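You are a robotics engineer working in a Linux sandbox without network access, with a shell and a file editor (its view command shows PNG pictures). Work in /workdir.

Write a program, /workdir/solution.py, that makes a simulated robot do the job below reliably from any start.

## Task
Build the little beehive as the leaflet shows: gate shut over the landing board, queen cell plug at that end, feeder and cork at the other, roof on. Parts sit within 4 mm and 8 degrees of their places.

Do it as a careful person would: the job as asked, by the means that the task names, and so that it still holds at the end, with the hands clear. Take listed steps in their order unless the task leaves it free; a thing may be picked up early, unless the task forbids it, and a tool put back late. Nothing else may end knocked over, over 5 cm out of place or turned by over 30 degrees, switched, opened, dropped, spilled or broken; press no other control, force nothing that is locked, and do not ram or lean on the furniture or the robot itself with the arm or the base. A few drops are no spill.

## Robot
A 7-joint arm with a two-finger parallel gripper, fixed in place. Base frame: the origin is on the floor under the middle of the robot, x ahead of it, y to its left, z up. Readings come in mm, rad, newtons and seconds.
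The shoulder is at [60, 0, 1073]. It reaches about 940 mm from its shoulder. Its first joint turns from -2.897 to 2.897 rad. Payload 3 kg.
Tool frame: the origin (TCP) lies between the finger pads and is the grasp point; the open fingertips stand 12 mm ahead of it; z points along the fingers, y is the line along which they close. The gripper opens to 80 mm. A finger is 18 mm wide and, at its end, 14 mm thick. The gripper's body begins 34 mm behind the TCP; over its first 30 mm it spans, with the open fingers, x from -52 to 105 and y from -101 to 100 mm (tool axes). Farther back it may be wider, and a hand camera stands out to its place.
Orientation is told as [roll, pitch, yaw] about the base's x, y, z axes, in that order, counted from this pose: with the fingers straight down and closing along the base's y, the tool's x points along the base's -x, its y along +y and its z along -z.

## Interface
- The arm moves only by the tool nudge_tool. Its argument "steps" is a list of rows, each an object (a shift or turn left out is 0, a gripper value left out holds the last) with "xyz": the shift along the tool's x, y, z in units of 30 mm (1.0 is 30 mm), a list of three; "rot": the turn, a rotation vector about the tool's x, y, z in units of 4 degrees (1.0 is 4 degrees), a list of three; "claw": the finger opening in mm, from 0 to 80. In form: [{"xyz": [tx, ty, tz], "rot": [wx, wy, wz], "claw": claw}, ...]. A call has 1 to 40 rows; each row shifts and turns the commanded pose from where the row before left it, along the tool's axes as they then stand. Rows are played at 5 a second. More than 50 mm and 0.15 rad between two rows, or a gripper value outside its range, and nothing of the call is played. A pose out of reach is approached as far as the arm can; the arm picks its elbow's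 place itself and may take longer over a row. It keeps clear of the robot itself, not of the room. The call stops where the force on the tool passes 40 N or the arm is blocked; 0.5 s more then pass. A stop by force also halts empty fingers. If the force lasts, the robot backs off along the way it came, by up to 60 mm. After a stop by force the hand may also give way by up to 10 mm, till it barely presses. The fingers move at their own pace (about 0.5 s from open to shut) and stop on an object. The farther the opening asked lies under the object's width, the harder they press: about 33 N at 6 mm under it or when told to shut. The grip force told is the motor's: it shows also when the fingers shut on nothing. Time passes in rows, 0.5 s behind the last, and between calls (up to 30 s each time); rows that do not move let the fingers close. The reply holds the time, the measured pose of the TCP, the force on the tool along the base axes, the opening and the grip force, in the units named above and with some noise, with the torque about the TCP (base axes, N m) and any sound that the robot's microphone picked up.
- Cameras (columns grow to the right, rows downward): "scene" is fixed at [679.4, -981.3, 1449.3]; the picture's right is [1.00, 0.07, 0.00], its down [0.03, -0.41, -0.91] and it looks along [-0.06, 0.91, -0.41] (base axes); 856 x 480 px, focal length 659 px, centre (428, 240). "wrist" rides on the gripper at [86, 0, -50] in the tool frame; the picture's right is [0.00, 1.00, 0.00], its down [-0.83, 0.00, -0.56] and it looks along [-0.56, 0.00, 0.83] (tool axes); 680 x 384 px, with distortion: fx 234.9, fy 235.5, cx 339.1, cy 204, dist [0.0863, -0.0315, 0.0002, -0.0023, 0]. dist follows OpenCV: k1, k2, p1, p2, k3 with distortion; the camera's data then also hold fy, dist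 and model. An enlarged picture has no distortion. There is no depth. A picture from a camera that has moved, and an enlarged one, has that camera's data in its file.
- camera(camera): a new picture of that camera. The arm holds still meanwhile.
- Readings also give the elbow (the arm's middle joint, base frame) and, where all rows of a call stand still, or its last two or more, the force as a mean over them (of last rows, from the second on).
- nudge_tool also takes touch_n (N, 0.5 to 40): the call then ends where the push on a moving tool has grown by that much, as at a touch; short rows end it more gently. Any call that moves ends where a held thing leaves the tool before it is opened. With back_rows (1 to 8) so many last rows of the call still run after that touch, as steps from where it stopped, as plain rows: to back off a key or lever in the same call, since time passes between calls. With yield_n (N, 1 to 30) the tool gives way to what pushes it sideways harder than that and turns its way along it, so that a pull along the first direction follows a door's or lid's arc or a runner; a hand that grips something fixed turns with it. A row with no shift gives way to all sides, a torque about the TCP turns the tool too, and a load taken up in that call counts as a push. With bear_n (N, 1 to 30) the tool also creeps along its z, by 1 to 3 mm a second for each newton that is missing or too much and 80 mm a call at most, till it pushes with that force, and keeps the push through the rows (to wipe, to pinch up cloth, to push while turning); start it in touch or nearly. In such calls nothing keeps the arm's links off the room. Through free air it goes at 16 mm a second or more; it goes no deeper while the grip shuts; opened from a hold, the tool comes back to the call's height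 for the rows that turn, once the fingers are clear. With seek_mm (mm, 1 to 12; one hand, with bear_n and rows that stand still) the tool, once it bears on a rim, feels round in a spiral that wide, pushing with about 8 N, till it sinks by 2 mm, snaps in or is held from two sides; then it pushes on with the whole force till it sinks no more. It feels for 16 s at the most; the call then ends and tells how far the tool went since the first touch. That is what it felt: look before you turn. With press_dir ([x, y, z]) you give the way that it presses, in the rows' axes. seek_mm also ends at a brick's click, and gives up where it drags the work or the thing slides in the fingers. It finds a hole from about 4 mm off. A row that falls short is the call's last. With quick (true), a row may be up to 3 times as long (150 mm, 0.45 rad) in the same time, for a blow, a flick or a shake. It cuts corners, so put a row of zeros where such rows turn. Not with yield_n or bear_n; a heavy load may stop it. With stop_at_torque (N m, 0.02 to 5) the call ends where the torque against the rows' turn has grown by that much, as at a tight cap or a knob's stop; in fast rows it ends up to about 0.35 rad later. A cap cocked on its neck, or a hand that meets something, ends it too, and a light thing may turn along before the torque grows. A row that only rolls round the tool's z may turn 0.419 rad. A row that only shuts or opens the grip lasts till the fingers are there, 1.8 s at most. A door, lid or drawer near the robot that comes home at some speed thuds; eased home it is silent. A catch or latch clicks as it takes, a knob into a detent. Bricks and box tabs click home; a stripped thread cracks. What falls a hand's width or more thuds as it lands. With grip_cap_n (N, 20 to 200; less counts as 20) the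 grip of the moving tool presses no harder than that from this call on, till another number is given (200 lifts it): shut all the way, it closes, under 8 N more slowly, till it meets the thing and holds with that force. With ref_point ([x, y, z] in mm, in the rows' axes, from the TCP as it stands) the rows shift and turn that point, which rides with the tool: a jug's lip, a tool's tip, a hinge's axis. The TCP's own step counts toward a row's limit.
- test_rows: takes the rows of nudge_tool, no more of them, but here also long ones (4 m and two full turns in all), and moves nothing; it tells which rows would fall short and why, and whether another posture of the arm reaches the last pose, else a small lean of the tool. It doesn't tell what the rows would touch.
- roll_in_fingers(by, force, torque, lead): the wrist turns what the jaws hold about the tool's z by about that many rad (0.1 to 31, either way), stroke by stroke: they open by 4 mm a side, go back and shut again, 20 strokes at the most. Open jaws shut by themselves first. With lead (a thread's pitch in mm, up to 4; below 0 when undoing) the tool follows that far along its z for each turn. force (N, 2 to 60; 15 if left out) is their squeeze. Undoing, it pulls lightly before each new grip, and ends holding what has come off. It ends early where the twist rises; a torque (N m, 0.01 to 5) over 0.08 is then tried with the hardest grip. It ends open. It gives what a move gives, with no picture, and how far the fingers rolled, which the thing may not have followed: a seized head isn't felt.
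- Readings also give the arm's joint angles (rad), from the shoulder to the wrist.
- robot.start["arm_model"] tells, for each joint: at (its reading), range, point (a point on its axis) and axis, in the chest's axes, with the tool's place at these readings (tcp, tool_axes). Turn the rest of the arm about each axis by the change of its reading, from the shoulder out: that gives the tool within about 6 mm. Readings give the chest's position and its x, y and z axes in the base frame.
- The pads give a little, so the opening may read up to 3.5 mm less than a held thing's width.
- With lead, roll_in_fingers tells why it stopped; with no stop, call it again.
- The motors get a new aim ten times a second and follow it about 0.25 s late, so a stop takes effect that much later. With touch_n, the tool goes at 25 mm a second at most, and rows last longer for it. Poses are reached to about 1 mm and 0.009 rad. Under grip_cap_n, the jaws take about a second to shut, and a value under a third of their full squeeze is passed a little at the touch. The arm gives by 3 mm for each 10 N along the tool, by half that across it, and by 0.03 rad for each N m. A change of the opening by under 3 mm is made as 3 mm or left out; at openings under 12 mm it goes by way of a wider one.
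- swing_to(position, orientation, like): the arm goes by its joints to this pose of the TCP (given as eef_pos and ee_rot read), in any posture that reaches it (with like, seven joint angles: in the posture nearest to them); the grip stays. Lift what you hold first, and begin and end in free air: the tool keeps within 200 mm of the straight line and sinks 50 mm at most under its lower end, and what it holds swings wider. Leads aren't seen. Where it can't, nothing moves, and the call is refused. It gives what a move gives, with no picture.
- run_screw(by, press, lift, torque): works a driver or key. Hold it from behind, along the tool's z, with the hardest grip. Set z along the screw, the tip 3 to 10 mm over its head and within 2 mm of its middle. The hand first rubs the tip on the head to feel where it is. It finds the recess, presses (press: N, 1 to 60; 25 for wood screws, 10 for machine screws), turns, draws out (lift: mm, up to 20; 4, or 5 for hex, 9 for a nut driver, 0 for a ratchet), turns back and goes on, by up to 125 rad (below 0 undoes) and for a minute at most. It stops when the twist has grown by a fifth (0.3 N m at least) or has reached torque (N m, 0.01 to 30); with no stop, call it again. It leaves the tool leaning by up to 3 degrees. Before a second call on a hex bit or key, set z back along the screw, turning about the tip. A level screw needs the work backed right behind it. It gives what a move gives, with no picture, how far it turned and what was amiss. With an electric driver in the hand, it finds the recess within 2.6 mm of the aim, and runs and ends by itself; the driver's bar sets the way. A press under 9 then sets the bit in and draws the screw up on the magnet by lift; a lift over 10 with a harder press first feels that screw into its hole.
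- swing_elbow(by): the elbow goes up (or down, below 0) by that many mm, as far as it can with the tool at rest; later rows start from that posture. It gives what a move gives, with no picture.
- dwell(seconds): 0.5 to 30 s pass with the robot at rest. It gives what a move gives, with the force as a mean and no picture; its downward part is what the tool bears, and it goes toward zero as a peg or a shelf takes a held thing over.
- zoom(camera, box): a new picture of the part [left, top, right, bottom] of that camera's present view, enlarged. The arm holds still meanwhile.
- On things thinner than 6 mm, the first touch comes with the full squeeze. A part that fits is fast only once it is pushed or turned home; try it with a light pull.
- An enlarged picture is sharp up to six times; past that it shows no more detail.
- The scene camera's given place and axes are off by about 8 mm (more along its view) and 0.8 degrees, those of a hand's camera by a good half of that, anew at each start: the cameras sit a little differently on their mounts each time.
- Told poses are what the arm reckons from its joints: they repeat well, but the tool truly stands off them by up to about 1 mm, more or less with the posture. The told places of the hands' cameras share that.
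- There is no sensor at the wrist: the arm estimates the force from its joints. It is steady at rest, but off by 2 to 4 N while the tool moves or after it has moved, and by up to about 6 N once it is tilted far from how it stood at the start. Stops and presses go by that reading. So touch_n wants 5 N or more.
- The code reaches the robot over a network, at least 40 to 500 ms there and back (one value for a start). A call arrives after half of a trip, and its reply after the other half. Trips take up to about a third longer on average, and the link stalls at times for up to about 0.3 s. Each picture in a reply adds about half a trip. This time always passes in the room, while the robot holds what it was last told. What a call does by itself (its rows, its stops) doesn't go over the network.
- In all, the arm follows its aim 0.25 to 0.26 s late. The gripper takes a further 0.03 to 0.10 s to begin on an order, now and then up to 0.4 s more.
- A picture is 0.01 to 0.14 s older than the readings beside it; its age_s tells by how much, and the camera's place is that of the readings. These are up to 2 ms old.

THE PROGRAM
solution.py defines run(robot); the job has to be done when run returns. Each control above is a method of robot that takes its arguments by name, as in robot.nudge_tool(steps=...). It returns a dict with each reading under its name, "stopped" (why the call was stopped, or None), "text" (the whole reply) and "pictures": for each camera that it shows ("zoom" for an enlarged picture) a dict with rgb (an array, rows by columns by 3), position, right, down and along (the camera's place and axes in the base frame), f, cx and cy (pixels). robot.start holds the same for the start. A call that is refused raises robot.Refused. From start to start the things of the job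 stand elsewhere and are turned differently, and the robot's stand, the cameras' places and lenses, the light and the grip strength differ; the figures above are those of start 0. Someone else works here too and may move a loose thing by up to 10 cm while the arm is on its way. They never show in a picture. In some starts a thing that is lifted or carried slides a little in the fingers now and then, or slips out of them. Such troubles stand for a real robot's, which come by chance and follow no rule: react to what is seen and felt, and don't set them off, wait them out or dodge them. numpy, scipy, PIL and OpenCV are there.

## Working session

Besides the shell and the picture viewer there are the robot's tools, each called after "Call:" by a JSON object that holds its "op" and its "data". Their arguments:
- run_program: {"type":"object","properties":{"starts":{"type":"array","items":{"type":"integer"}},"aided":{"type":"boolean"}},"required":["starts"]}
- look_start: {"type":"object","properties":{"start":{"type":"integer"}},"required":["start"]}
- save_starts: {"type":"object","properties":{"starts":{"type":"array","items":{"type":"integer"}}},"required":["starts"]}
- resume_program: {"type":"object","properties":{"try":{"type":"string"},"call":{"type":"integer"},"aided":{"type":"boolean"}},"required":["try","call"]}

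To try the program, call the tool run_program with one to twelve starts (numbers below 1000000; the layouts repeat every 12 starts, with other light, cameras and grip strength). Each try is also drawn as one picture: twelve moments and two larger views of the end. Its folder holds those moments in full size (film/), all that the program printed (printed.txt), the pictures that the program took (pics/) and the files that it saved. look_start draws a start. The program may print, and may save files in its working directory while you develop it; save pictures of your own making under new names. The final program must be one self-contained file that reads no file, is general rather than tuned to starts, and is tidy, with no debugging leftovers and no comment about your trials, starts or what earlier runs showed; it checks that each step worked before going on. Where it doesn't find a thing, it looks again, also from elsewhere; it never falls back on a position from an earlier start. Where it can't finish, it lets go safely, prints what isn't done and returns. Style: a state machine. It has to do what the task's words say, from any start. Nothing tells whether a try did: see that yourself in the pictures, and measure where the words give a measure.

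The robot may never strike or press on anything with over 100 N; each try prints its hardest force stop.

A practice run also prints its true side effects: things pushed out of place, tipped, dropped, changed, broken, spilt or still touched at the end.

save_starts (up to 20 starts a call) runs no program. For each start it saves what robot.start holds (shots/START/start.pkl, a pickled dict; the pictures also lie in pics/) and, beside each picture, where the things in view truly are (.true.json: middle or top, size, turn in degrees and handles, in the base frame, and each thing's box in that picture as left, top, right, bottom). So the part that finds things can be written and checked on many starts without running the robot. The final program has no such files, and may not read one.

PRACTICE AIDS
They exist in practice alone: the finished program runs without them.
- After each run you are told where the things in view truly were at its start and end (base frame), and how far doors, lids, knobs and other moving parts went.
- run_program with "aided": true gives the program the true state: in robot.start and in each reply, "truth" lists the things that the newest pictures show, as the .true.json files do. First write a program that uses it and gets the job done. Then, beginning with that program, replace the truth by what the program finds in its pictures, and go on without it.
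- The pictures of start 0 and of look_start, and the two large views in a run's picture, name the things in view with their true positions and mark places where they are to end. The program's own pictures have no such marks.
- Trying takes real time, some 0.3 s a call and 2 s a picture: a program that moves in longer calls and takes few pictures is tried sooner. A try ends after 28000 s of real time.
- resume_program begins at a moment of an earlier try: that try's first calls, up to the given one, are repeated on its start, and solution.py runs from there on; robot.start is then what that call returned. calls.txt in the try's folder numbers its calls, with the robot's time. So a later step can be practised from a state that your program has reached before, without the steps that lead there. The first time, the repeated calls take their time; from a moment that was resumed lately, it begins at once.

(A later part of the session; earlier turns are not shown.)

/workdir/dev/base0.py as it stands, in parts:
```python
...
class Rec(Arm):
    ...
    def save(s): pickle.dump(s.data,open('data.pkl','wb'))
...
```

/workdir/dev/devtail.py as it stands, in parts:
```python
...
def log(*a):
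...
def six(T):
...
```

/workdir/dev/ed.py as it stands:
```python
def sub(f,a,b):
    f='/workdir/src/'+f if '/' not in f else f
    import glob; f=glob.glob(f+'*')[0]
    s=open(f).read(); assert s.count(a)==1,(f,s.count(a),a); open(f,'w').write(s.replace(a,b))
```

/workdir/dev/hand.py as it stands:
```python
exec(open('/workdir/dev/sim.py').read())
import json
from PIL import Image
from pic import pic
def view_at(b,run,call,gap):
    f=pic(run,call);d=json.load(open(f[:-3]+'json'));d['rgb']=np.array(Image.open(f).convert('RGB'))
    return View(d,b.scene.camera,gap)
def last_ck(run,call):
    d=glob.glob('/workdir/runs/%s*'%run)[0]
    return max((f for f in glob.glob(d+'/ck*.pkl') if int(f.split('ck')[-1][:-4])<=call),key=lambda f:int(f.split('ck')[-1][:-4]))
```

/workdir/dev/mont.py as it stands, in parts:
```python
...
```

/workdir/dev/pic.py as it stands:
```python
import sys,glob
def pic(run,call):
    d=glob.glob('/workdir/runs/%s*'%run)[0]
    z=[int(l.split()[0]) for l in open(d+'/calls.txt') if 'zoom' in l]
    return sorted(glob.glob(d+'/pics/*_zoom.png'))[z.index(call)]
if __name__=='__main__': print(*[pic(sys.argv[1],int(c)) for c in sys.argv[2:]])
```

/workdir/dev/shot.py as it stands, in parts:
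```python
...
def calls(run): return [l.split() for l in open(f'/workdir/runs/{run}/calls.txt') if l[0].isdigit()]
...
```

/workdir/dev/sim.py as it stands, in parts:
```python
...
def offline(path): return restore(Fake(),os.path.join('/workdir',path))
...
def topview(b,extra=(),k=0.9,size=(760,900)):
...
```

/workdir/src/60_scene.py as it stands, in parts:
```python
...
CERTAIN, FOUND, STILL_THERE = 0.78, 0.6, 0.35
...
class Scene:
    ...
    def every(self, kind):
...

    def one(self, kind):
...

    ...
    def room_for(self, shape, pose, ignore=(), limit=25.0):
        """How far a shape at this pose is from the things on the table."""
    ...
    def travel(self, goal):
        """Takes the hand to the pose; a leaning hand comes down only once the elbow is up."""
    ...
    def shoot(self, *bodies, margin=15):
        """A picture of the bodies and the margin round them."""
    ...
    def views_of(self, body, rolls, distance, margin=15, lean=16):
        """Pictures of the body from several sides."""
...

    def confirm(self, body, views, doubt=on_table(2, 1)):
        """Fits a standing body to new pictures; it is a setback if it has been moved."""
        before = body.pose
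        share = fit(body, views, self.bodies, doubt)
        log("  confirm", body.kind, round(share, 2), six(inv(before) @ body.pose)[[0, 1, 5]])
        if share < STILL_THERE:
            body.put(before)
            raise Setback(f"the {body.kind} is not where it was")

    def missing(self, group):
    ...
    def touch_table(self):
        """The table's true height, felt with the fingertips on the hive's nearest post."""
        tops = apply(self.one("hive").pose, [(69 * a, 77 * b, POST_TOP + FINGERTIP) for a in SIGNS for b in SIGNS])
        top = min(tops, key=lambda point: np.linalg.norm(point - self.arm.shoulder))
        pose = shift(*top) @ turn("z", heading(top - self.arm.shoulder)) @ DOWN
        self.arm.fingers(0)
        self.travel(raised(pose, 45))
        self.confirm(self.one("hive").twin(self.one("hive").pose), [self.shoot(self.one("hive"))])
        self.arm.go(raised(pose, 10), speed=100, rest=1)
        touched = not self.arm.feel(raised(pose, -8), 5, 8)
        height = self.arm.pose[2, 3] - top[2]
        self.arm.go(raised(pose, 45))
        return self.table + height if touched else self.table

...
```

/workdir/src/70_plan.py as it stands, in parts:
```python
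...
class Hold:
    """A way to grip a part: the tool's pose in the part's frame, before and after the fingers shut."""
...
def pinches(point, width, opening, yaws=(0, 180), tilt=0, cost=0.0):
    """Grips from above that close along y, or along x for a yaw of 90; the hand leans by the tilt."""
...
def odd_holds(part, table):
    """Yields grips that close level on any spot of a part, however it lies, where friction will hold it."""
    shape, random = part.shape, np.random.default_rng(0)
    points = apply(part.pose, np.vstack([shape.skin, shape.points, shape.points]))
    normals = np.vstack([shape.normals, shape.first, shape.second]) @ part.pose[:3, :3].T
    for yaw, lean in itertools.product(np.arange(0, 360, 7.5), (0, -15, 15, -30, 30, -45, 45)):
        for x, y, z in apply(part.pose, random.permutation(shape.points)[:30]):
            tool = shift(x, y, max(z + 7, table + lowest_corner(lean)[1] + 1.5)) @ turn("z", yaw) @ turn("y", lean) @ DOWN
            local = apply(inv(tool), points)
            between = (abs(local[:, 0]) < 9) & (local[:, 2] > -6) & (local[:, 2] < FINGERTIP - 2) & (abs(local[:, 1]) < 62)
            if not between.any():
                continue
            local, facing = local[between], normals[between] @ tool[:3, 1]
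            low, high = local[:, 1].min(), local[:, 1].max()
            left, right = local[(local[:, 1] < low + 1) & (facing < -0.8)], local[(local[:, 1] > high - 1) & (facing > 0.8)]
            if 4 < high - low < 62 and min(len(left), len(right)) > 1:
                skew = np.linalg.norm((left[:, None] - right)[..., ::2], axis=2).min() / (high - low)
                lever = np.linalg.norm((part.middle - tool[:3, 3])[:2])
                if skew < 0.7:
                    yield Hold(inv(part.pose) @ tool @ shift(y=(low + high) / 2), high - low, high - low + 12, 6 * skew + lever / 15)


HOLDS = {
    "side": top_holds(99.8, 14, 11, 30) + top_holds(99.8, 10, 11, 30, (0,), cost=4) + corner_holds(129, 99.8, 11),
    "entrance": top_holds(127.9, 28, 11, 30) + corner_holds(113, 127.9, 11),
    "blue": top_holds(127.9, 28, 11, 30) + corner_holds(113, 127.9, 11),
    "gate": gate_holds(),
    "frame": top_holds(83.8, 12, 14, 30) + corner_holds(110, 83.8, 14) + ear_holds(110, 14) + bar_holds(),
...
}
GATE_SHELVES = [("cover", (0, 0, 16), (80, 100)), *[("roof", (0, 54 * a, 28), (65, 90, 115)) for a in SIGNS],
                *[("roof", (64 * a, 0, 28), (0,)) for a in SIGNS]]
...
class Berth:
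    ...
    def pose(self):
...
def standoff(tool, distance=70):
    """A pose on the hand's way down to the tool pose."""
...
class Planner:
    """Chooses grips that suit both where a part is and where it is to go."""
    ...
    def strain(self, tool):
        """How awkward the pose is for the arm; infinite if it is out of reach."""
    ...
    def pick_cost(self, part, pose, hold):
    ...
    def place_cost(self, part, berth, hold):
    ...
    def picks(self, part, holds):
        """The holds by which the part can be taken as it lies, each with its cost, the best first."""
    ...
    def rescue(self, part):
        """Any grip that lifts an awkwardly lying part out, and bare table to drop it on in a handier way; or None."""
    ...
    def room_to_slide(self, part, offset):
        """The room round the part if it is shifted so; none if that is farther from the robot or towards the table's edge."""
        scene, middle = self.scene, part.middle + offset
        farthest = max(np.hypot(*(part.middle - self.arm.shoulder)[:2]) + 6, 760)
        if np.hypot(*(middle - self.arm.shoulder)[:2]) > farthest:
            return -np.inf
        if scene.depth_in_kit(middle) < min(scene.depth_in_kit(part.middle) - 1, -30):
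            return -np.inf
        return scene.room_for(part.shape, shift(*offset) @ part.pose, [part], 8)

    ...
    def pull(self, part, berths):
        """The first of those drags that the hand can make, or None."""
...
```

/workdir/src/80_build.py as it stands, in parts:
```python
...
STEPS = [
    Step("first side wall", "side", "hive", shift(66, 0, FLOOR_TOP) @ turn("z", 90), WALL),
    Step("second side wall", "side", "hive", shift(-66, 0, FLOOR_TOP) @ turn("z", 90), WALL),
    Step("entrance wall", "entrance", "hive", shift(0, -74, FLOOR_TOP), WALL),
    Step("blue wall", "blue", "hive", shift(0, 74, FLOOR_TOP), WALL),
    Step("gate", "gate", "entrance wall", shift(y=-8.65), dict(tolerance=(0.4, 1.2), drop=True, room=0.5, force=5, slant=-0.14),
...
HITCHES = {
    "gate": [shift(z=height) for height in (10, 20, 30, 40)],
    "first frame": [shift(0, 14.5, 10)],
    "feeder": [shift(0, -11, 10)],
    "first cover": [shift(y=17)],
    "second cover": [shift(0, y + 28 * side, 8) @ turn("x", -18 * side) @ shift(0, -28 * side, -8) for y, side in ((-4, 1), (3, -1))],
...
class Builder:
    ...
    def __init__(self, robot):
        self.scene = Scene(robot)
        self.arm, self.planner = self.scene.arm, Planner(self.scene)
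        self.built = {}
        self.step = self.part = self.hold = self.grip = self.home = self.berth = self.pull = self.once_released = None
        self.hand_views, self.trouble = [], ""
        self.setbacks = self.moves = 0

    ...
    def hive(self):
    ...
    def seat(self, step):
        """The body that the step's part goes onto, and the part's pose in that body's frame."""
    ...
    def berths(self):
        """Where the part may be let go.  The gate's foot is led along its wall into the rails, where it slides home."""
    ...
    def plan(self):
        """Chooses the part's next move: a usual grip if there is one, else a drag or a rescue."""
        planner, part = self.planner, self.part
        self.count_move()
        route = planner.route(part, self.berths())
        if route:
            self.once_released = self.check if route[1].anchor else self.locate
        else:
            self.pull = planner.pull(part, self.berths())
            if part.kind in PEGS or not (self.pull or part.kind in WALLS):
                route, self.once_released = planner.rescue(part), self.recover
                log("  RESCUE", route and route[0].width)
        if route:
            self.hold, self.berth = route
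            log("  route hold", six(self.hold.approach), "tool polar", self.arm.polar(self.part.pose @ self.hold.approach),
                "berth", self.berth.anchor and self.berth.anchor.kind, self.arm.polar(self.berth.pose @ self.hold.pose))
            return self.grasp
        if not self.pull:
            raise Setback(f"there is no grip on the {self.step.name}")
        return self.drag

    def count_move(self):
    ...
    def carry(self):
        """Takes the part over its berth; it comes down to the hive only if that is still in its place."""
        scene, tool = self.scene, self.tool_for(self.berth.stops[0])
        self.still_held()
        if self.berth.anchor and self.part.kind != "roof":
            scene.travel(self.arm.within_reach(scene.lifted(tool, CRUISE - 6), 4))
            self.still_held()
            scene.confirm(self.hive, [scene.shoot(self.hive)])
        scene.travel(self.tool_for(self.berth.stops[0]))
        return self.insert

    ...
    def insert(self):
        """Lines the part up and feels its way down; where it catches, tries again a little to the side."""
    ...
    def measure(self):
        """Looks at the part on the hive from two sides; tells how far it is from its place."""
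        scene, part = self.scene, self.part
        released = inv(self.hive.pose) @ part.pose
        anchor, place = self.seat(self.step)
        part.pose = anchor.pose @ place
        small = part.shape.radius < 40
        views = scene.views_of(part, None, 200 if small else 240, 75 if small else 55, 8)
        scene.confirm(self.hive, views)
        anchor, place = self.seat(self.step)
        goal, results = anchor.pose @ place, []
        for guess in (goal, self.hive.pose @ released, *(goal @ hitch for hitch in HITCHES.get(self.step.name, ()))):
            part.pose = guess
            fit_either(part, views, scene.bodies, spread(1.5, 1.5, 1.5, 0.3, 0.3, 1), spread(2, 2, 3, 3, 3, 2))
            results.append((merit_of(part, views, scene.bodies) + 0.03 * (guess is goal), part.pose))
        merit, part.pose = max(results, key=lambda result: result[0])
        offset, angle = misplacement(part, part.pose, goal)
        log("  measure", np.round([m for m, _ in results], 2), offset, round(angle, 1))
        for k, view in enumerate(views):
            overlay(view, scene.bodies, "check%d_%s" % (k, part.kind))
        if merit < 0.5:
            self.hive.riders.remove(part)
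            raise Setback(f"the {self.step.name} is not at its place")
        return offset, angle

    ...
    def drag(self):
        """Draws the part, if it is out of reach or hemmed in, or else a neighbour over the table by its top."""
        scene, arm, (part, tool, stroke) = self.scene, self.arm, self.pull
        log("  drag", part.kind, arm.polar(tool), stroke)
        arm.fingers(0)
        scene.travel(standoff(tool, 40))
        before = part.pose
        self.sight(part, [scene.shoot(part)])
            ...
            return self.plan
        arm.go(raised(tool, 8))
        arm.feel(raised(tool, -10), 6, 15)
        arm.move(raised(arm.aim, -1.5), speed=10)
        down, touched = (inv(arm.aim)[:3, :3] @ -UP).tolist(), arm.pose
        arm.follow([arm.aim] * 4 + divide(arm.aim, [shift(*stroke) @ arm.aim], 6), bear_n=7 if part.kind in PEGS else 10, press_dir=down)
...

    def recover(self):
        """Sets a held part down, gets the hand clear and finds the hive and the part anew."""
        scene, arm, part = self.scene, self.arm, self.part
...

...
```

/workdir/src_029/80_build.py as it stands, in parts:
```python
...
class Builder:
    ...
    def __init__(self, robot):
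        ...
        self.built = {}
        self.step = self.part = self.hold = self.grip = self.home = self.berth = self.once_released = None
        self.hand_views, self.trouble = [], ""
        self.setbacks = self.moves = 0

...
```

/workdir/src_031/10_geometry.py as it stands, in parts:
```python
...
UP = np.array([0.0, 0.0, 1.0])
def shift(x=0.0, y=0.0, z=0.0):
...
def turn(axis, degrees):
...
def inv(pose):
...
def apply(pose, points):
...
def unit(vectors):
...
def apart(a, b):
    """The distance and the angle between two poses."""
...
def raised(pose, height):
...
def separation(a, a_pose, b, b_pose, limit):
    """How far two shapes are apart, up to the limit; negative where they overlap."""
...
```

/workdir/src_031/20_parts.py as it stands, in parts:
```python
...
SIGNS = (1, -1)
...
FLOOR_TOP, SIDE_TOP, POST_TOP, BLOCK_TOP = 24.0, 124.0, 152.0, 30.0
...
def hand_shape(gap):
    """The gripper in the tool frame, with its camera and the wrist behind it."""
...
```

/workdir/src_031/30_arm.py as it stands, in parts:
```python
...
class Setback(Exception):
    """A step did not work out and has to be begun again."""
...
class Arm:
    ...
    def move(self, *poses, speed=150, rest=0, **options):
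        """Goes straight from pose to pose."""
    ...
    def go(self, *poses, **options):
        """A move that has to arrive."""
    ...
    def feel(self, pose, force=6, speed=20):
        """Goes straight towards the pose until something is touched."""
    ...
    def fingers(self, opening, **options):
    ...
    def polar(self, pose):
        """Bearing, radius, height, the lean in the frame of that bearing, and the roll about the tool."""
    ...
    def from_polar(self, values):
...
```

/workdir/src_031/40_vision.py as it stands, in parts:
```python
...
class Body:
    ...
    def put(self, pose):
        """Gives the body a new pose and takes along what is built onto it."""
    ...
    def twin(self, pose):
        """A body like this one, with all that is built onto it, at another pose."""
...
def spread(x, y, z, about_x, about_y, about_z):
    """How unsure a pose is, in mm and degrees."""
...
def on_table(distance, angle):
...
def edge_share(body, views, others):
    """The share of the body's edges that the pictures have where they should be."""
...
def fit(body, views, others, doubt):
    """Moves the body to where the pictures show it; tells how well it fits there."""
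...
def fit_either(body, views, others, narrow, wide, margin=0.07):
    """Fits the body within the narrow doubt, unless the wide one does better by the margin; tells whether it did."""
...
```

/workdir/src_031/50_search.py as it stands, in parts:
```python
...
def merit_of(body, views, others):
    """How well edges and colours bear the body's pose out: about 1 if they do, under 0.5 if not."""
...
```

```bash
cd /workdir && cp -r src src_032
W=260 ./inj 032 | grep -B1 NOMINAL; grep -h -B5 "passed its limit" runs/032_start124/log.txt | sed -e 's/ \+/ /g' | cut -c1-200; grep -h "SWUNG\|ValueError" runs/032*/log.txt; grep -h lifted runs/032*/log.txt | awk '{print $4}' | sort -n | head -8 | tr '\n' ' '; grep -c SLID runs/032*/log.txt | tr '\n' ' ' | sed 's/runs.032_start//g; s/.log.txt//g'
```

```text
== 032_start120 [625 1398s] ST
  [367] NOMINAL !367:arm did not arrive (stopped in row !367:feeder slipped out of fingers >found[576 578 783] up [-0 0 1] >place >shove OK
--
== 032_start122 [675 1758s] ST
  [295] NOMINAL !295:arm did not arrive (stopped in row !295:third frame slipped out of fingers >found[233 678 782] up [-0 0 1] >place OK
  [509] NOMINAL !509:arm did not arrive (stopped in row !509:queen cell plug slipped out of fin >found[549 192 748] up [-0 0.97 0.24] >stage >found[627 284 750] up [0 1 0] >place OK
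== 032_start123 [641 1677s] ST
  [440] NOMINAL !440:arm did not arrive (stopped in row !440:queen cell plug slipped out of fin >found[540 161 750] up [0 1 -0] >stage >found[717 141 750] up [0 1 -0] >stage >place OK
== 032_start124 [644 1631s] ST
  [436] NOMINAL !436:fingers missed queen cell plug >found[573 211 747] up [-0.01 0.97 0.24] >stage >found[686 253 747] up [-0 0.97 0.24] >stage >place OK
== 032_start125 [671 1417s] ST
  [92] NOMINAL !92:second side wall slipped out of fi >found[438 420 814] up [0 0 1] >place OK
  [622] NOMINAL !622:roof is not where it was >found[877 210 766] up [0 0 1] >drag >place OK
--
== 032_start128 [278 993s] STA
  [38] NOMINAL !38:hive is not where it was OK
  [107] NOMINAL !107:there is no grip on second side wa >found[469 456 789] up [0 -0 1] !129:there is no grip on second side wa >found[469 456 789] up [0 -0 1] !151:there is no grip on second side wa >found[469 456 789] up [0 -0 1] !174:there is no grip on sec
--
== 032_start130 [799 1602s] ST
  [245] NOMINAL !245:blue wall does not go in >found[557 541 803] up [-0 0.01 1 ] >place OK
[598 1562s] STATE drag roof
[598 1562s] drag roof [ 10.54 817.71 781.13 0. -0.17 0. ] [-37.61 -21.4 0. ]
[600 1569s] elbow [ 0.39 1.16 -0.37 0.97 0.42 0.9 -0.16] [-7. 35. -8.]
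[601 1570s] elbow [ 0.29 1.13 -0.18 0.97 0.21 0.87 -0.08] [-3. 17. -2.]
[602 1570s] sight roof 1.23 [-0.3 -0. -0.17 -0.06 0.01 -0.05]
[604 1572s] stop: stopped in row 4: the force on the tool passed its limit at 40 N (the readings are from after the stop); the commanded pose is now the measured one [ 0.2 -0.7 0.6]
[604 1572s] off [ 10.54 817.71 771.13 0. -0.17 0. ] [ -2.64 -0.23 -12.3 -0.14 -0.31 -0.17] [ 15. 66. 119.] [ 0.27 1.23 -0.17 0.9 0.21 0.84 -0.08]
[605 1573s] stop: stopped in row 1: the force on the tool passed its limit at 40 N (the readings are from after the stop); the commanded pose is now the measured one [-0.6 0.7 -0.5]
0.44 0.53 0.54 0.55 0.55 0.56 0.56 0.58 120:1 121:1 122:1 123:0 124:0 125:5 126:1 127:0 128:0 129:3 130:0 131:0 
```

```bash
cd /workdir && W=170 ./lgs 032_start128 "STATE locate first side" 26 | grep -v "  line\| line "; cat > /tmp/r3.py <<'E'
exec(open('/workdir/dev/hand.py').read())
b=offline(last_ck('032_start128',200));b.step=STEPS[1];part=b.part=[x for x in b.scene.every('side') if x not in b.built.values()][0];P=b.planner
print(b.hive.middle,b.arm.polar(b.hive.pose))
for h in HOLDS['side'][:12]:
    print(six(h.pose).round(),round(P.pick_cost(part,part.pose,h),1),[(round(P.strain(x.pose@h.pose),1),round(P.strain(raised(x.pose@h.pose,148)),1),round(b.scene.room_for(hand_shape(21),x.pose@h.pose,[part]),1),b.arm.polar(x.pose@h.pose)[1].round()) for x in b.berths()])
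Image.fromarray(topview(b,k=.7,size=(520,760))).save('/tmp/m.png')
E
python3 /tmp/r3.py | sed 's/np.float64//g; s/ \+/ /g'
```

```text
[80 436s] route hold [0. 0. 97.8 0. 180. 0. ] tool polar [48.52 542.84 837.89 0. 0. 86.61] berth hive [32.6 696.18 861.38 0. -0. 102.29]
[80 436s] STATE grasp first side wall
[83 439s] sight side 1.38 [-0.35 -0.91 -0.46 -0.29 -0.06 -0.07]
[86 442s] gap 10.6
[88 445s] lifted 0.83 [-0.04 -0.25 0.76 -0.27 0.02 -0. ]
[90 450s] confirm hive 0.87 [-0.18 0.13 -0.01]
[98 468s] down (0, 0) height 0.5 [0.1 -2.2 0.9]
[101 470s] STATE check first side wall
[107 476s] confirm hive 0.82 [0.04 -0.46 -0.01]
[107 476s] measure [1.22 1.19] [-0.28 0.23 0.38] 0.2
[107 477s] CHECKPOINT 107 1 table 740.1
[107 477s] SETBACK there is no grip on the second side wall
[107 477s] STATE recover second side wall
[129 526s] refind side [469. 456. 790.] (1.22, array([469., 456., 789.]), array([0., -0., 1.]))
[129 526s] refound side [469. 456. 789.] up [0. -0. 1.]
[129 527s] SETBACK there is no grip on the second side wall
[129 527s] STATE recover second side wall
[151 594s] refind side [469. 456. 790.] (1.22, array([469., 456., 789.]), array([0., -0., 1.]))
[151 594s] refound side [469. 456. 789.] up [0. -0. 1.]
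[151 595s] SETBACK there is no grip on the second side wall
[151 595s] STATE recover second side wall
[174 655s] refind side [469. 456. 789.] (1.2, array([469., 456., 789.]), array([0., -0., 1.]))
[174 655s] refound side [469. 456. 789.] up [0. -0. 1.]
[682.92 432.47 822.25] [ 33.68 761.04 739.23 -3. -0.92 22.97]
[ 0. 0. 98. 0. 180. 0.] 2.7 [(inf, inf, (12.8), (826.0)), (inf, inf, (12.8), (826.0))]
[ 0. 0. 98. -180. 0. 0.] 2.2 [(inf, inf, (12.8), (826.0)), (inf, inf, (12.8), (826.0))]
[ 0. 0. 100. 0. 165. 0.] inf [(inf, inf, (-1.4), (826.0)), (inf, inf, (-1.4), (826.0))]
[ 0. 0. 100. -178. 0. -23.] inf [(inf, inf, (-0.5), (826.0)), (inf, inf, (-0.5), (826.0))]
[ 0. 0. 100. -0. -165. -0.] inf [(inf, inf, (-0.5), (826.0)), (inf, inf, (-0.5), (826.0))]
[ 0. 0. 100. 178. -0. -23.] inf [(inf, inf, (-1.4), (826.0)), (inf, inf, (-1.4), (826.0))]
[ 0. 0. 101. 0. 150. 0.] inf [(inf, inf, (-4.0), (826.0)), (inf, inf, (-4.0), (826.0))]
[ 0. 0. 101. -174. 0. -47.] inf [(inf, inf, (-10.1), (826.0)), (inf, inf, (-10.1), (826.0))]
[ 0. 0. 101. -0. -150. -0.] inf [(inf, inf, (-10.1), (826.0)), (inf, inf, (-10.1), (826.0))]
[ 0. 0. 101. 174. -0. -47.] inf [(inf, inf, (-4.0), (826.0)), (inf, inf, (-4.0), (826.0))]
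[ 0. 0. 102. 0. 180. 0.] 5.8 [(inf, inf, (16.8), (826.0)), (inf, inf, (16.8), (826.0))]
[ 0. 0. 102. -180. 0. 0.] 5.4 [(inf, inf, (16.8), (826.0)), (inf, inf, (16.8), (826.0))]
```

```bash
cd /workdir && W=165 ./lgs 032_start130 "STATE locate blue" 22; echo; W=165 ./lgs 032_start124 "STATE locate queen" 14;  W=165 ./lgs 031_start112 "STATE locate queen" 6
```

```text
[125 451s] route hold [0. 0. 111.9 0. 180. 0. ] tool polar [47.47 734.31 851.9 -0. -0.01 87.36] berth hive [31.06 725.78 874.88 -0. -0. 104.44]
[125 451s] STATE grasp blue wall
[128 455s] sight blue 1.07 [-0.67 -0.38 -1.34 -0.4 0.18 0.14]
[131 458s] gap 11.1
[133 460s] lifted 0.87 [-1.14 -0.3 2.08 -0.4 0.55 -0.08]
[135 465s] confirm hive 0.68 [0.12 -0.11 -0.14]
[138 469s] line 148 miss [3.25 1.03] [3.2 -0.73 -1.4 0.17 -1.23 0.29] merit 0.83 grip [-0.75 -0.3 1.73 -0.29 -1.13 -0. ] anchor 0.68 [-0.06 0.08 0.01]
[140 471s] line 148 miss [0.55 1.11] [0.53 -0.93 0.15 -0.28 -0.16 -0.18] merit 0.82 grip [-0.79 -0.29 1.75 -0.26 -1.08 -0.02] anchor 0.69 [-0.15 -0.29 -0.01]
[142 474s] line 132 miss [0.62 0.74] [-0.6 0.54 -0.46 0.01 0.35 -0.19] merit 0.84 grip [-0.8 -0.3 1.94 -0.21 -0.95 -0.01] anchor 0.70 [0.09 0.28 0.02]
[144 477s] line 132 miss [0.13 1.49] [-0.1 1.19 -0.04 0.37 0.16 0.3 ] merit 0.85 grip [-0.82 -0.31 2.08 -0.18 -0.8 0. ] anchor 0.68 [0.03 -0.11 -0. ]
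[146 479s] line 132 miss [1.52 0.38] [1.5 -0.17 0.13 0.01 -0.36 -0.22] merit 0.84 grip [-0.8 -0.32 1.9 -0.19 -0.93 0.01] anchor 0.67 [0.02 0.11 -0.02]
[148 482s] line 132 miss [2.06 1.28] [-2.03 -1.04 -0.5 -0.39 0.85 0.25] merit 0.81 grip [-1.17 -0.35 2.47 -0.14 -0.06 0.02] anchor 0.68 [-0.05 -0.11 0.04]
[150 485s] line 132 miss [0.05 0.39] [0.03 -0.2 0.43 0.03 -0.33 -0.2 ] merit 0.81 grip [-0.77 -0.31 1.94 -0.18 -0.89 -0.01] anchor 0.68 [0.09 -0.03 -0.03]
[151 492s] down (0, 0) height 13.5 [0.2 -0.7 0.7]
[152 495s] down (0, 0) height 0.8 [0.5 -2.2 6.7]
[155 498s] STATE check blue wall
[161 503s] confirm hive 0.69 [-0.2 0.19 0.13]
[161 504s] measure [1. 0.97] [0.36 4.86 -0.33] 4.2
[162 505s] route hold [0. 0. 111.9 -180. 0. 0. ] tool polar [31.05 727.41 874.25 0.02 -0.07 104.01] berth hive [31.08 725.92 874.72 -0. 0. 104.41]
[162 505s] STATE grasp blue wall
[165 507s] sight blue 1.14 [-1.61 -0.95 0.27 -0.39 0.2 0.25]
[168 511s] gap 11.1

[426 968s] sight plug 0.93 [-0.31 0.43 -0.29 0.01 -0.4 0.35]
[427 1050s] RESCUE 19.761316933980083
[427 1050s] route hold [0.22 14.03 2.52 40.47 53.98 -86. ] tool polar [20.99 553.35 764.28 0.52 -0.05 84.01] berth None [19.65 659.61 764.72 0.43 0.08 100.35]
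[427 1050s] STATE grasp queen cell plug
[431 1054s] sight plug 1.0 [-0.28 -0.17 -1.5 0.17 0.09 -0.43]
[434 1057s] gap 0.0
[436 1059s] SETBACK the fingers missed the queen cell plug
[436 1059s] STATE recover queen cell plug
[456 1175s] refind plug [573. 212. 748.] (1.1, array([573., 211., 747.]), array([-0.01, 0.97, 0.24]))
[456 1175s] refound plug [573. 211. 747.] up [-0.01 0.97 0.24]
[461 1191s] sight plug 1.06 [0.02 0.46 0.06 -0.05 -0.15 0.46]
[462 1268s] RESCUE 20.31745420944128
[462 1268s] route hold [-2.18 8.41 -5.92 48.4 66.92 -80.94] tool polar [22.26 556.74 756.43 0.52 0.07 97.74] berth None [21.92 676.1 757.28 0.43 0.06 98.08]
[462 1268s] STATE grasp queen cell plug
[425 984s] sight plug 0.98 [0.18 -0.48 0.21 0.18 -0.8 0.01]
[426 1125s] RESCUE 19.548134802304276
[426 1125s] route hold [0.05 14.07 2.52 40.16 53.9 -85.76] tool polar [21.09 554.85 764.61 0.52 -0.06 83.91] berth None [17.63 654.49 765.27 0.43 0.09 102.37]
[426 1125s] STATE grasp queen cell plug
[430 1130s] sight plug 1.03 [-0.25 -0.19 -1.49 0.09 0.12 0.16]
[433 1133s] gap 0.0
```

```bash
cd /workdir && python3 dev/mont.py 3 0.45 runs/032_start130/v150_line_blue.jpg runs/032_start130/v161_check*.jpg runs/032_start124/v426_sight_plug.jpg runs/032_start124/v431_sight_plug.jpg runs/032_start130/v165_sight_blue.jpg; W=140 ./lgs 032_start130 "\[168 " 90 | grep -v " line " | head -32
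```

```text
[168 511s] gap 11.1
[170 515s] lifted 0.76 [0.53 -0.38 0.63 -0.2 0.93 -0.11]
[172 520s] confirm hive 0.35 [-0.4 0.39 -0.25]
[184 537s] down (0, 0) height 127.6 [-0.5 0.5 1.5]
[192 548s] down (0.7, 0) height 127.8 [-0.2 -0.4 2.1]
[200 559s] down (-0.7, 0) height 127.9 [-0.5 -1.5 1.3]
[208 575s] down (0, 0.7) height 128.0 [-0.5 -1.8 1.6]
[220 592s] down (0, -0.7) height 128.1 [-0.4 -0.8 2.2]
[226 600s] down (1.3, 0) height 127.9 [-0.9 -0.8 2.3]
[232 609s] down (-1.3, 0) height 128.0 [-0.1 -1.1 0.8]
[236 614s] down (0, 1.3) height 128.2 [-1.1 -1.5 1.1]
[244 625s] down (0, -1.3) height 128.4 [0.1 0.7 0.3]
[245 626s] SETBACK the blue wall does not go in
[245 626s] STATE recover blue wall
[259 650s] down (0, 0) height -1.2 [0.4 -0.3 3.1]
[262 653s] STATE recover blue wall
[282 700s] refind hive [627. 319. 822.] (0.76, array([627., 319., 822.]), array([0., -0., 1.]))
[312 772s] refind hive [627. 319. 822.] (0.77, array([627., 319., 822.]), array([0., -0., 1.]))
[329 838s] refind blue [557. 541. 802.] (np.float64(0.99), array([557., 541., 803.]), array([-0. , 0.01, 1. ]))
[329 838s] refound blue [557. 541. 803.] up [-0. 0.01 1. ]
[330 842s] route hold [0. 0. 111.9 0. 180. 0. ] tool polar [47.42 734.58 850.76 0. -0.01 -92.44] berth hive [31.31 736.25 874.52 -0. 0. 104.
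[330 842s] STATE grasp blue wall
[335 849s] sight blue 1.08 [-0.68 0.3 -0.09 0.23 0.07 0.1 ]
[338 852s] gap 11.1
[340 855s] lifted 0.74 [0.14 -0.37 1.31 0.25 0.44 -0.03]
[342 864s] confirm hive 0.66 [0.16 -0.3 0.04]
[356 885s] down (0, 0) height 125.4 [-1.1 0.3 1.4]
[368 912s] down (0.7, 0) height 1.7 [0.3 -1.1 5.1]
[371 915s] STATE check blue wall
[377 920s] confirm hive 0.67 [-0.25 0.29 0.14]
[377 921s] measure [1.12 1.09] [-0.46 -0.24 0.56] 0.4
[377 921s] CHECKPOINT 377 4 table 740.0
```

View /tmp/m.png

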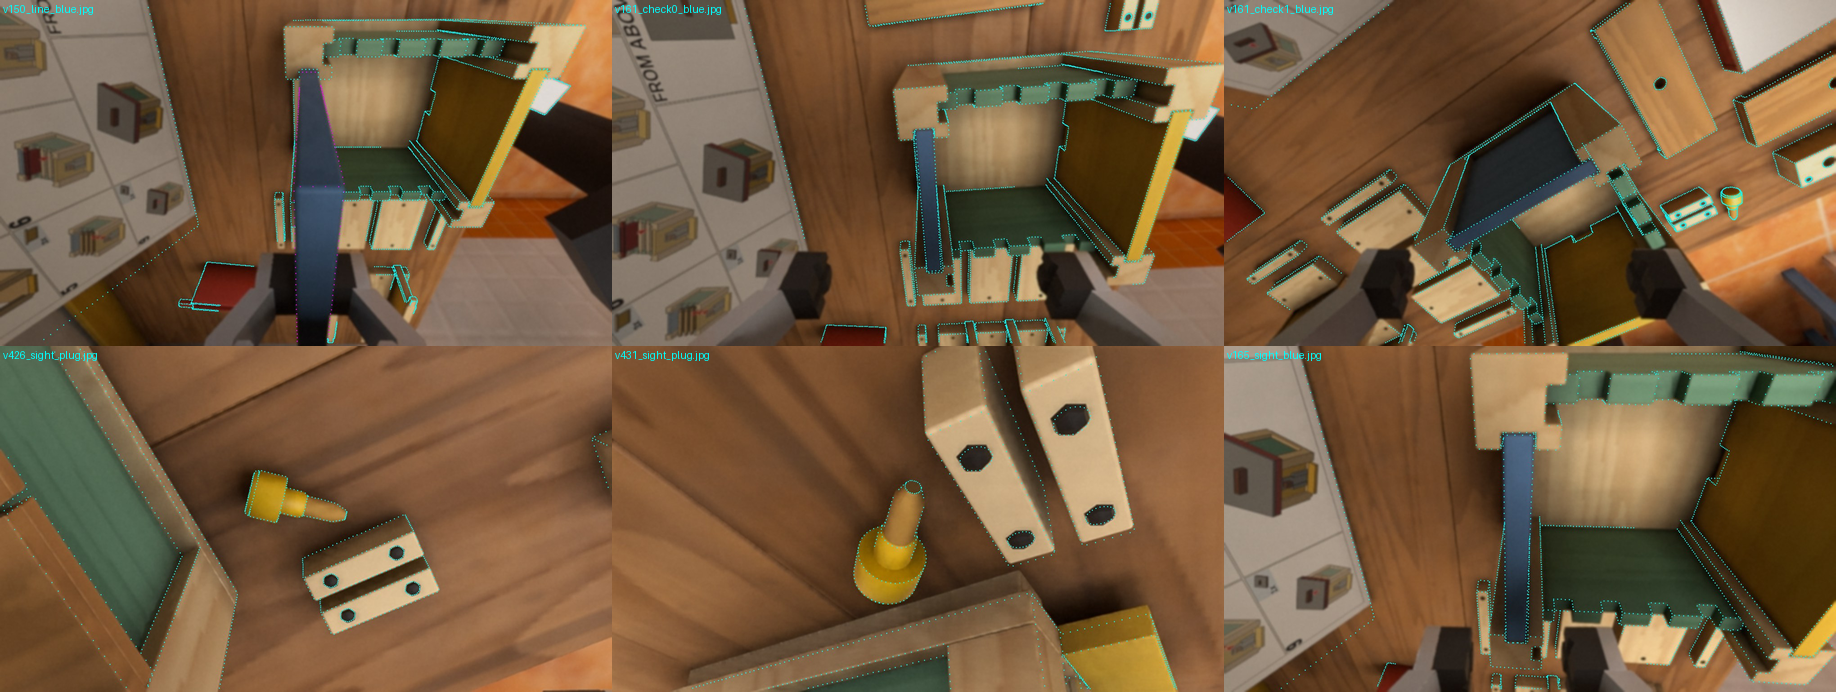

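```bash
cd /workdir && cat > /tmp/e4.py <<'E'
import sys; sys.path.insert(0,'/workdir/dev')
from ed import sub
sub('60_','''    def confirm(self, body, views, doubt=on_table(2, 1)):
        """Fits a standing body to new pictures; it is a setback if it has been moved."""
        before = body.pose
        share = fit(body, views, self.bodies, doubt)
        log("  confirm", body.kind, round(share, 2), six(inv(before) @ body.pose)[[0, 1, 5]])
        if share < STILL_THERE:
            body.put(before)
            raise Setback(f"the {body.kind} is not where it was")
''','''    def confirm(self, body, views):
        """Fits a standing body to new pictures and tells whether it has shifted; it is a setback if it is gone."""
        before = body.pose
        fit_either(body, views, self.bodies, on_table(2, 1), on_table(7, 3), 0.1)
        share = edge_share(body, views, self.bodies)
        log("  confirm", body.kind, round(share, 2), six(inv(before) @ body.pose)[[0, 1, 5]])
        if share < STILL_THERE:
            body.put(before)
            raise Setback(f"the {body.kind} is not where it was")
        return apart(before, body.pose)[0] > 4
''')
sub('60_','''        tops = apply(self.one("hive").pose, [(69''','''        hive = self.one("hive")
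        tops = apply(hive.pose, [(69''')
sub('60_','''        self.confirm(self.one("hive").twin(self.one("hive").pose), [self.shoot(self.one("hive"))])
''','''        if self.confirm(hive.twin(hive.pose), [self.shoot(hive)]):
            raise Setback("the hive has been moved")
''')
sub('80_','''        scene.confirm(self.hive, [scene.shoot(self.hive)])
        arm.go(raised(start, 22))
''','''        if scene.confirm(self.hive, [scene.shoot(self.hive)]):
            return self.check
        arm.go(raised(start, 22))
''')
sub('80_','''        for guess in (goal, self.hive.pose @ released, *(goal @ hitch for hitch in HITCHES.get(self.step.name, ()))):
            part.pose = guess
            fit_either(part, views, scene.bodies, spread(1.5, 1.5, 1.5, 0.3, 0.3, 1), spread(2, 2, 3, 3, 3, 2))
            results.append((merit_of(part, views, scene.bodies) + 0.03 * (guess is goal), part.pose))
''','''        for guess in (goal, self.hive.pose @ released, *(goal @ hitch for hitch in HITCHES.get(self.step.name, ()))):
            for doubt, handicap in ((spread(1.5, 1.5, 1.5, 0.3, 0.3, 1), 0), (spread(2, 2, 3, 3, 3, 2), 0.07)):
                part.pose = guess
                fit(part, views, scene.bodies, doubt)
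                overlap = -1.5 - separation(part.shape, part.pose, self.hive.shape, self.hive.pose, -1.5)
                results.append((merit_of(part, views, scene.bodies) + 0.03 * (guess is goal) - handicap - 0.15 * overlap, part.pose))
''')
sub('70_','''                lever = np.linalg.norm((part.middle - tool[:3, 3])[:2])
                if skew < 0.7:
                    yield Hold(inv(part.pose) @ tool @ shift(y=(low + high) / 2), high - low, high - low + 12, 6 * skew + lever / 15)
''','''                lever, shallow = np.linalg.norm((part.middle - tool[:3, 3])[:2]), max(left[:, 2].min(), right[:, 2].min(), 3) - 3
                if skew < 0.7:
                    yield Hold(inv(part.pose) @ tool @ shift(y=(low + high) / 2), high - low, high - low + 12,
                               6 * skew + lever / 15 + shallow)
''')
sub('70_','''GATE_SHELVES = [''','''POST_HOLDS = [hold for a in SIGNS for b in SIGNS for hold in pinches((74 * a, 74.2 * b, POST_TOP - 4), 30, 44)]
GATE_SHELVES = [''')
sub('70_','''shift(*offset) @ part.pose, [part], 8)''','''shift(*offset) @ part.pose, [part, *part.riders], 8)''')
s=open('/workdir/src/70_plan.py').read().rstrip('\n')+'''

    def servable(self, part, berths):
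        """Whether the hand, with a usual grip on the part, can get to one of the berths."""
        return any(self.place_cost(part, berth, hold) < np.inf for hold in HOLDS[part.kind] if hold.cost < 4 for berth in berths)

    def haul(self, suits):
        """A grip on one of the hive's posts and the shortest free stroke after which the hive stands as suits; or None."""
        hive = self.scene.one("hive")
        start, least = hive.pose, min(self.room_to_slide(hive, np.zeros(3)), 3) - 1
        best_place = self.arm.from_polar([self.scene.bearing, 600, self.scene.table, 0, 0, 0])[:3, 3]

        def suits_after(stroke):
            hive.put(shift(*stroke) @ start)
            verdict = suits()
            hive.put(start)
            return verdict

        for length in (25, 35, 45, 60, 80, 100):
            strokes = [length * turn("z", yaw)[:3, 0] for yaw in range(0, 360, 15)]
            for stroke in sorted(strokes, key=lambda stroke: np.linalg.norm(start[:3, 3] + stroke - best_place)):
                if all(self.room_to_slide(hive, stroke * share) > least for share in (0.25, 0.5, 0.75, 1)):
                    if suits_after(stroke) and suits_after(stroke - 12 * unit(stroke)):
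                        for hold, _ in self.picks(hive, POST_HOLDS):
                            if self.strain(shift(*stroke) @ start @ hold.pose) < np.inf:
                                return hold, stroke
        return None
'''
open('/workdir/src/70_plan.py','w').write(s)
sub('80_','''        """Chooses the part's next move: a usual grip if there is one, else a drag or a rescue."""
        planner, part = self.planner, self.part
        self.count_move()
        route = planner.route(part, self.berths())
        if route:
            self.once_released = self.check if route[1].anchor else self.locate
        else:
            self.pull = planner.pull(part, self.berths())
''','''        """Chooses the part's next move: a usual grip if there is one, else a drag, a rescue or a shift of the hive."""
        planner, part, berths = self.planner, self.part, self.berths()
        self.count_move()
        route = planner.route(part, berths)
        if route:
            self.once_released = self.check if route[1].anchor else self.locate
        else:
            self.shunt = None if planner.servable(part, berths) else planner.haul(lambda: planner.servable(part, berths))
            if self.shunt:
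                return self.haul
            self.pull = planner.pull(part, berths)
''')
sub('80_','''        if not self.pull:
            raise Setback(f"there is no grip on the {self.step.name}")
        return self.drag
''','''        if self.pull:
            return self.drag
        if part not in self.hive.riders and not planner.picks(part, HOLDS[part.kind]):
            self.shunt = planner.haul(lambda: bool(planner.picks(part, HOLDS[part.kind])))
        if not self.shunt:
            raise Setback(f"there is no grip on the {self.step.name}")
        return self.haul
''')
sub('80_','self.berth = self.pull = self.once_released = None','self.berth = self.once_released = None\n        self.pull = self.shunt = None')
sub('80_','''    def recover(self):
''','''    def haul(self):
        """Slides the hive, if it is out of reach or in the way, over the table by one of its posts."""
        scene, arm, hive, (hold, stroke) = self.scene, self.arm, self.hive, self.shunt
        log("  haul", six(hold.pose), stroke)
        arm.fingers(hold.opening)
        scene.travel(standoff(hive.pose @ hold.pose))
        if scene.confirm(hive, [scene.shoot(hive)]):
            return self.plan
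        tool = hive.pose @ hold.pose
        arm.go(standoff(tool, 28))
        if arm.feel(tool, 8, 25):
            arm.fingers(0)
            arm.move(shift(*stroke + UP) @ tool, speed=15, touch_n=25)
            log("  hauled", arm.gap, arm.force, (arm.pose - tool)[:3, 3])
            arm.fingers(hold.opening)
            hive.put(shift(*(arm.pose - tool)[:2, 3]) @ hive.pose)
        arm.go(raised(arm.aim, 70), speed=60)
        scene.confirm(hive, scene.views_of(hive, (-40, 40), 280))
        return self.locate

    def recover(self):
''')
sub('80_','''        arm.feel(raised(tool, -10), 6, 15)
        arm.move(raised(arm.aim, -1.5), speed=10)
''','''        arm.move(raised(tool, -10), speed=4, touch_n=6)
        arm.move(raised(arm.aim, -1.5), speed=2.5)
''')
E
python3 /tmp/e4.py; cat > /tmp/r4.py <<'E'
exec(open('/workdir/dev/hand.py').read())
b=offline(last_ck('032_start128',200));b.step=STEPS[1];part=b.part=[x for x in b.scene.every('side') if x not in b.built.values()][0];P=b.planner
t=time.time();print(b.plan().__name__,six(b.shunt[0].pose),b.shunt[1],time.time()-t)
b.hive.put(shift(*b.shunt[1])@b.hive.pose);print(b.plan().__name__)
b=offline(last_ck('032_start130',161));b.step=STEPS[3];part=b.part=b.scene.one('blue');b.hive.riders.append(part)
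a,pl=b.seat(b.step);part.pose=a.pose@pl
zs=[int(l.split()[0]) for l in open('/workdir/runs/032_start130/calls.txt') if 'zoom' in l];zs=[z for z in zs if 155<z<=161]
V=[view_at(b,'032_start130',z,80) for z in zs];b.scene.views_of=lambda *a:V
print(b.measure())
b=offline(last_ck('032_start124',426));b.step=STEPS[11];part=b.part=b.scene.one('plug');P=b.planner
t=time.time();print(P.route(part,b.berths()),P.pull(part,b.berths()) is not None);r=P.rescue(part);print(six(r[0].pose),r[0].cost,time.time()-t)
E
python3 /tmp/r4.py | sed 's/ \+/ /g'
```

```text
haul [ 74. -74.2 148. -180. 0. 0. ] [-42.43 -42.43 0. ] 1.335892915725708
 route hold [ 0. 0. 97.8 0. 180. 0. ] tool polar [ 48.13 612.61 837.88 -0. -0.01 -93.04] berth hive [ 33.75 766.99 861.02 0. 0. 101.15]
grasp
 confirm hive 0.69 [-0.17 0.02 -0.01]
 measure [1.05 0.37 1.02 0.34] [ 0.34 0.15 -0.59] 0.6
(array([ 0.34, 0.15, -0.59]), np.float64(0.5965528329555777))
None True
[ -0.1 7. 1.95 45.58 48.06 -81.81] 1.077803739291578 37.512237787246704
```

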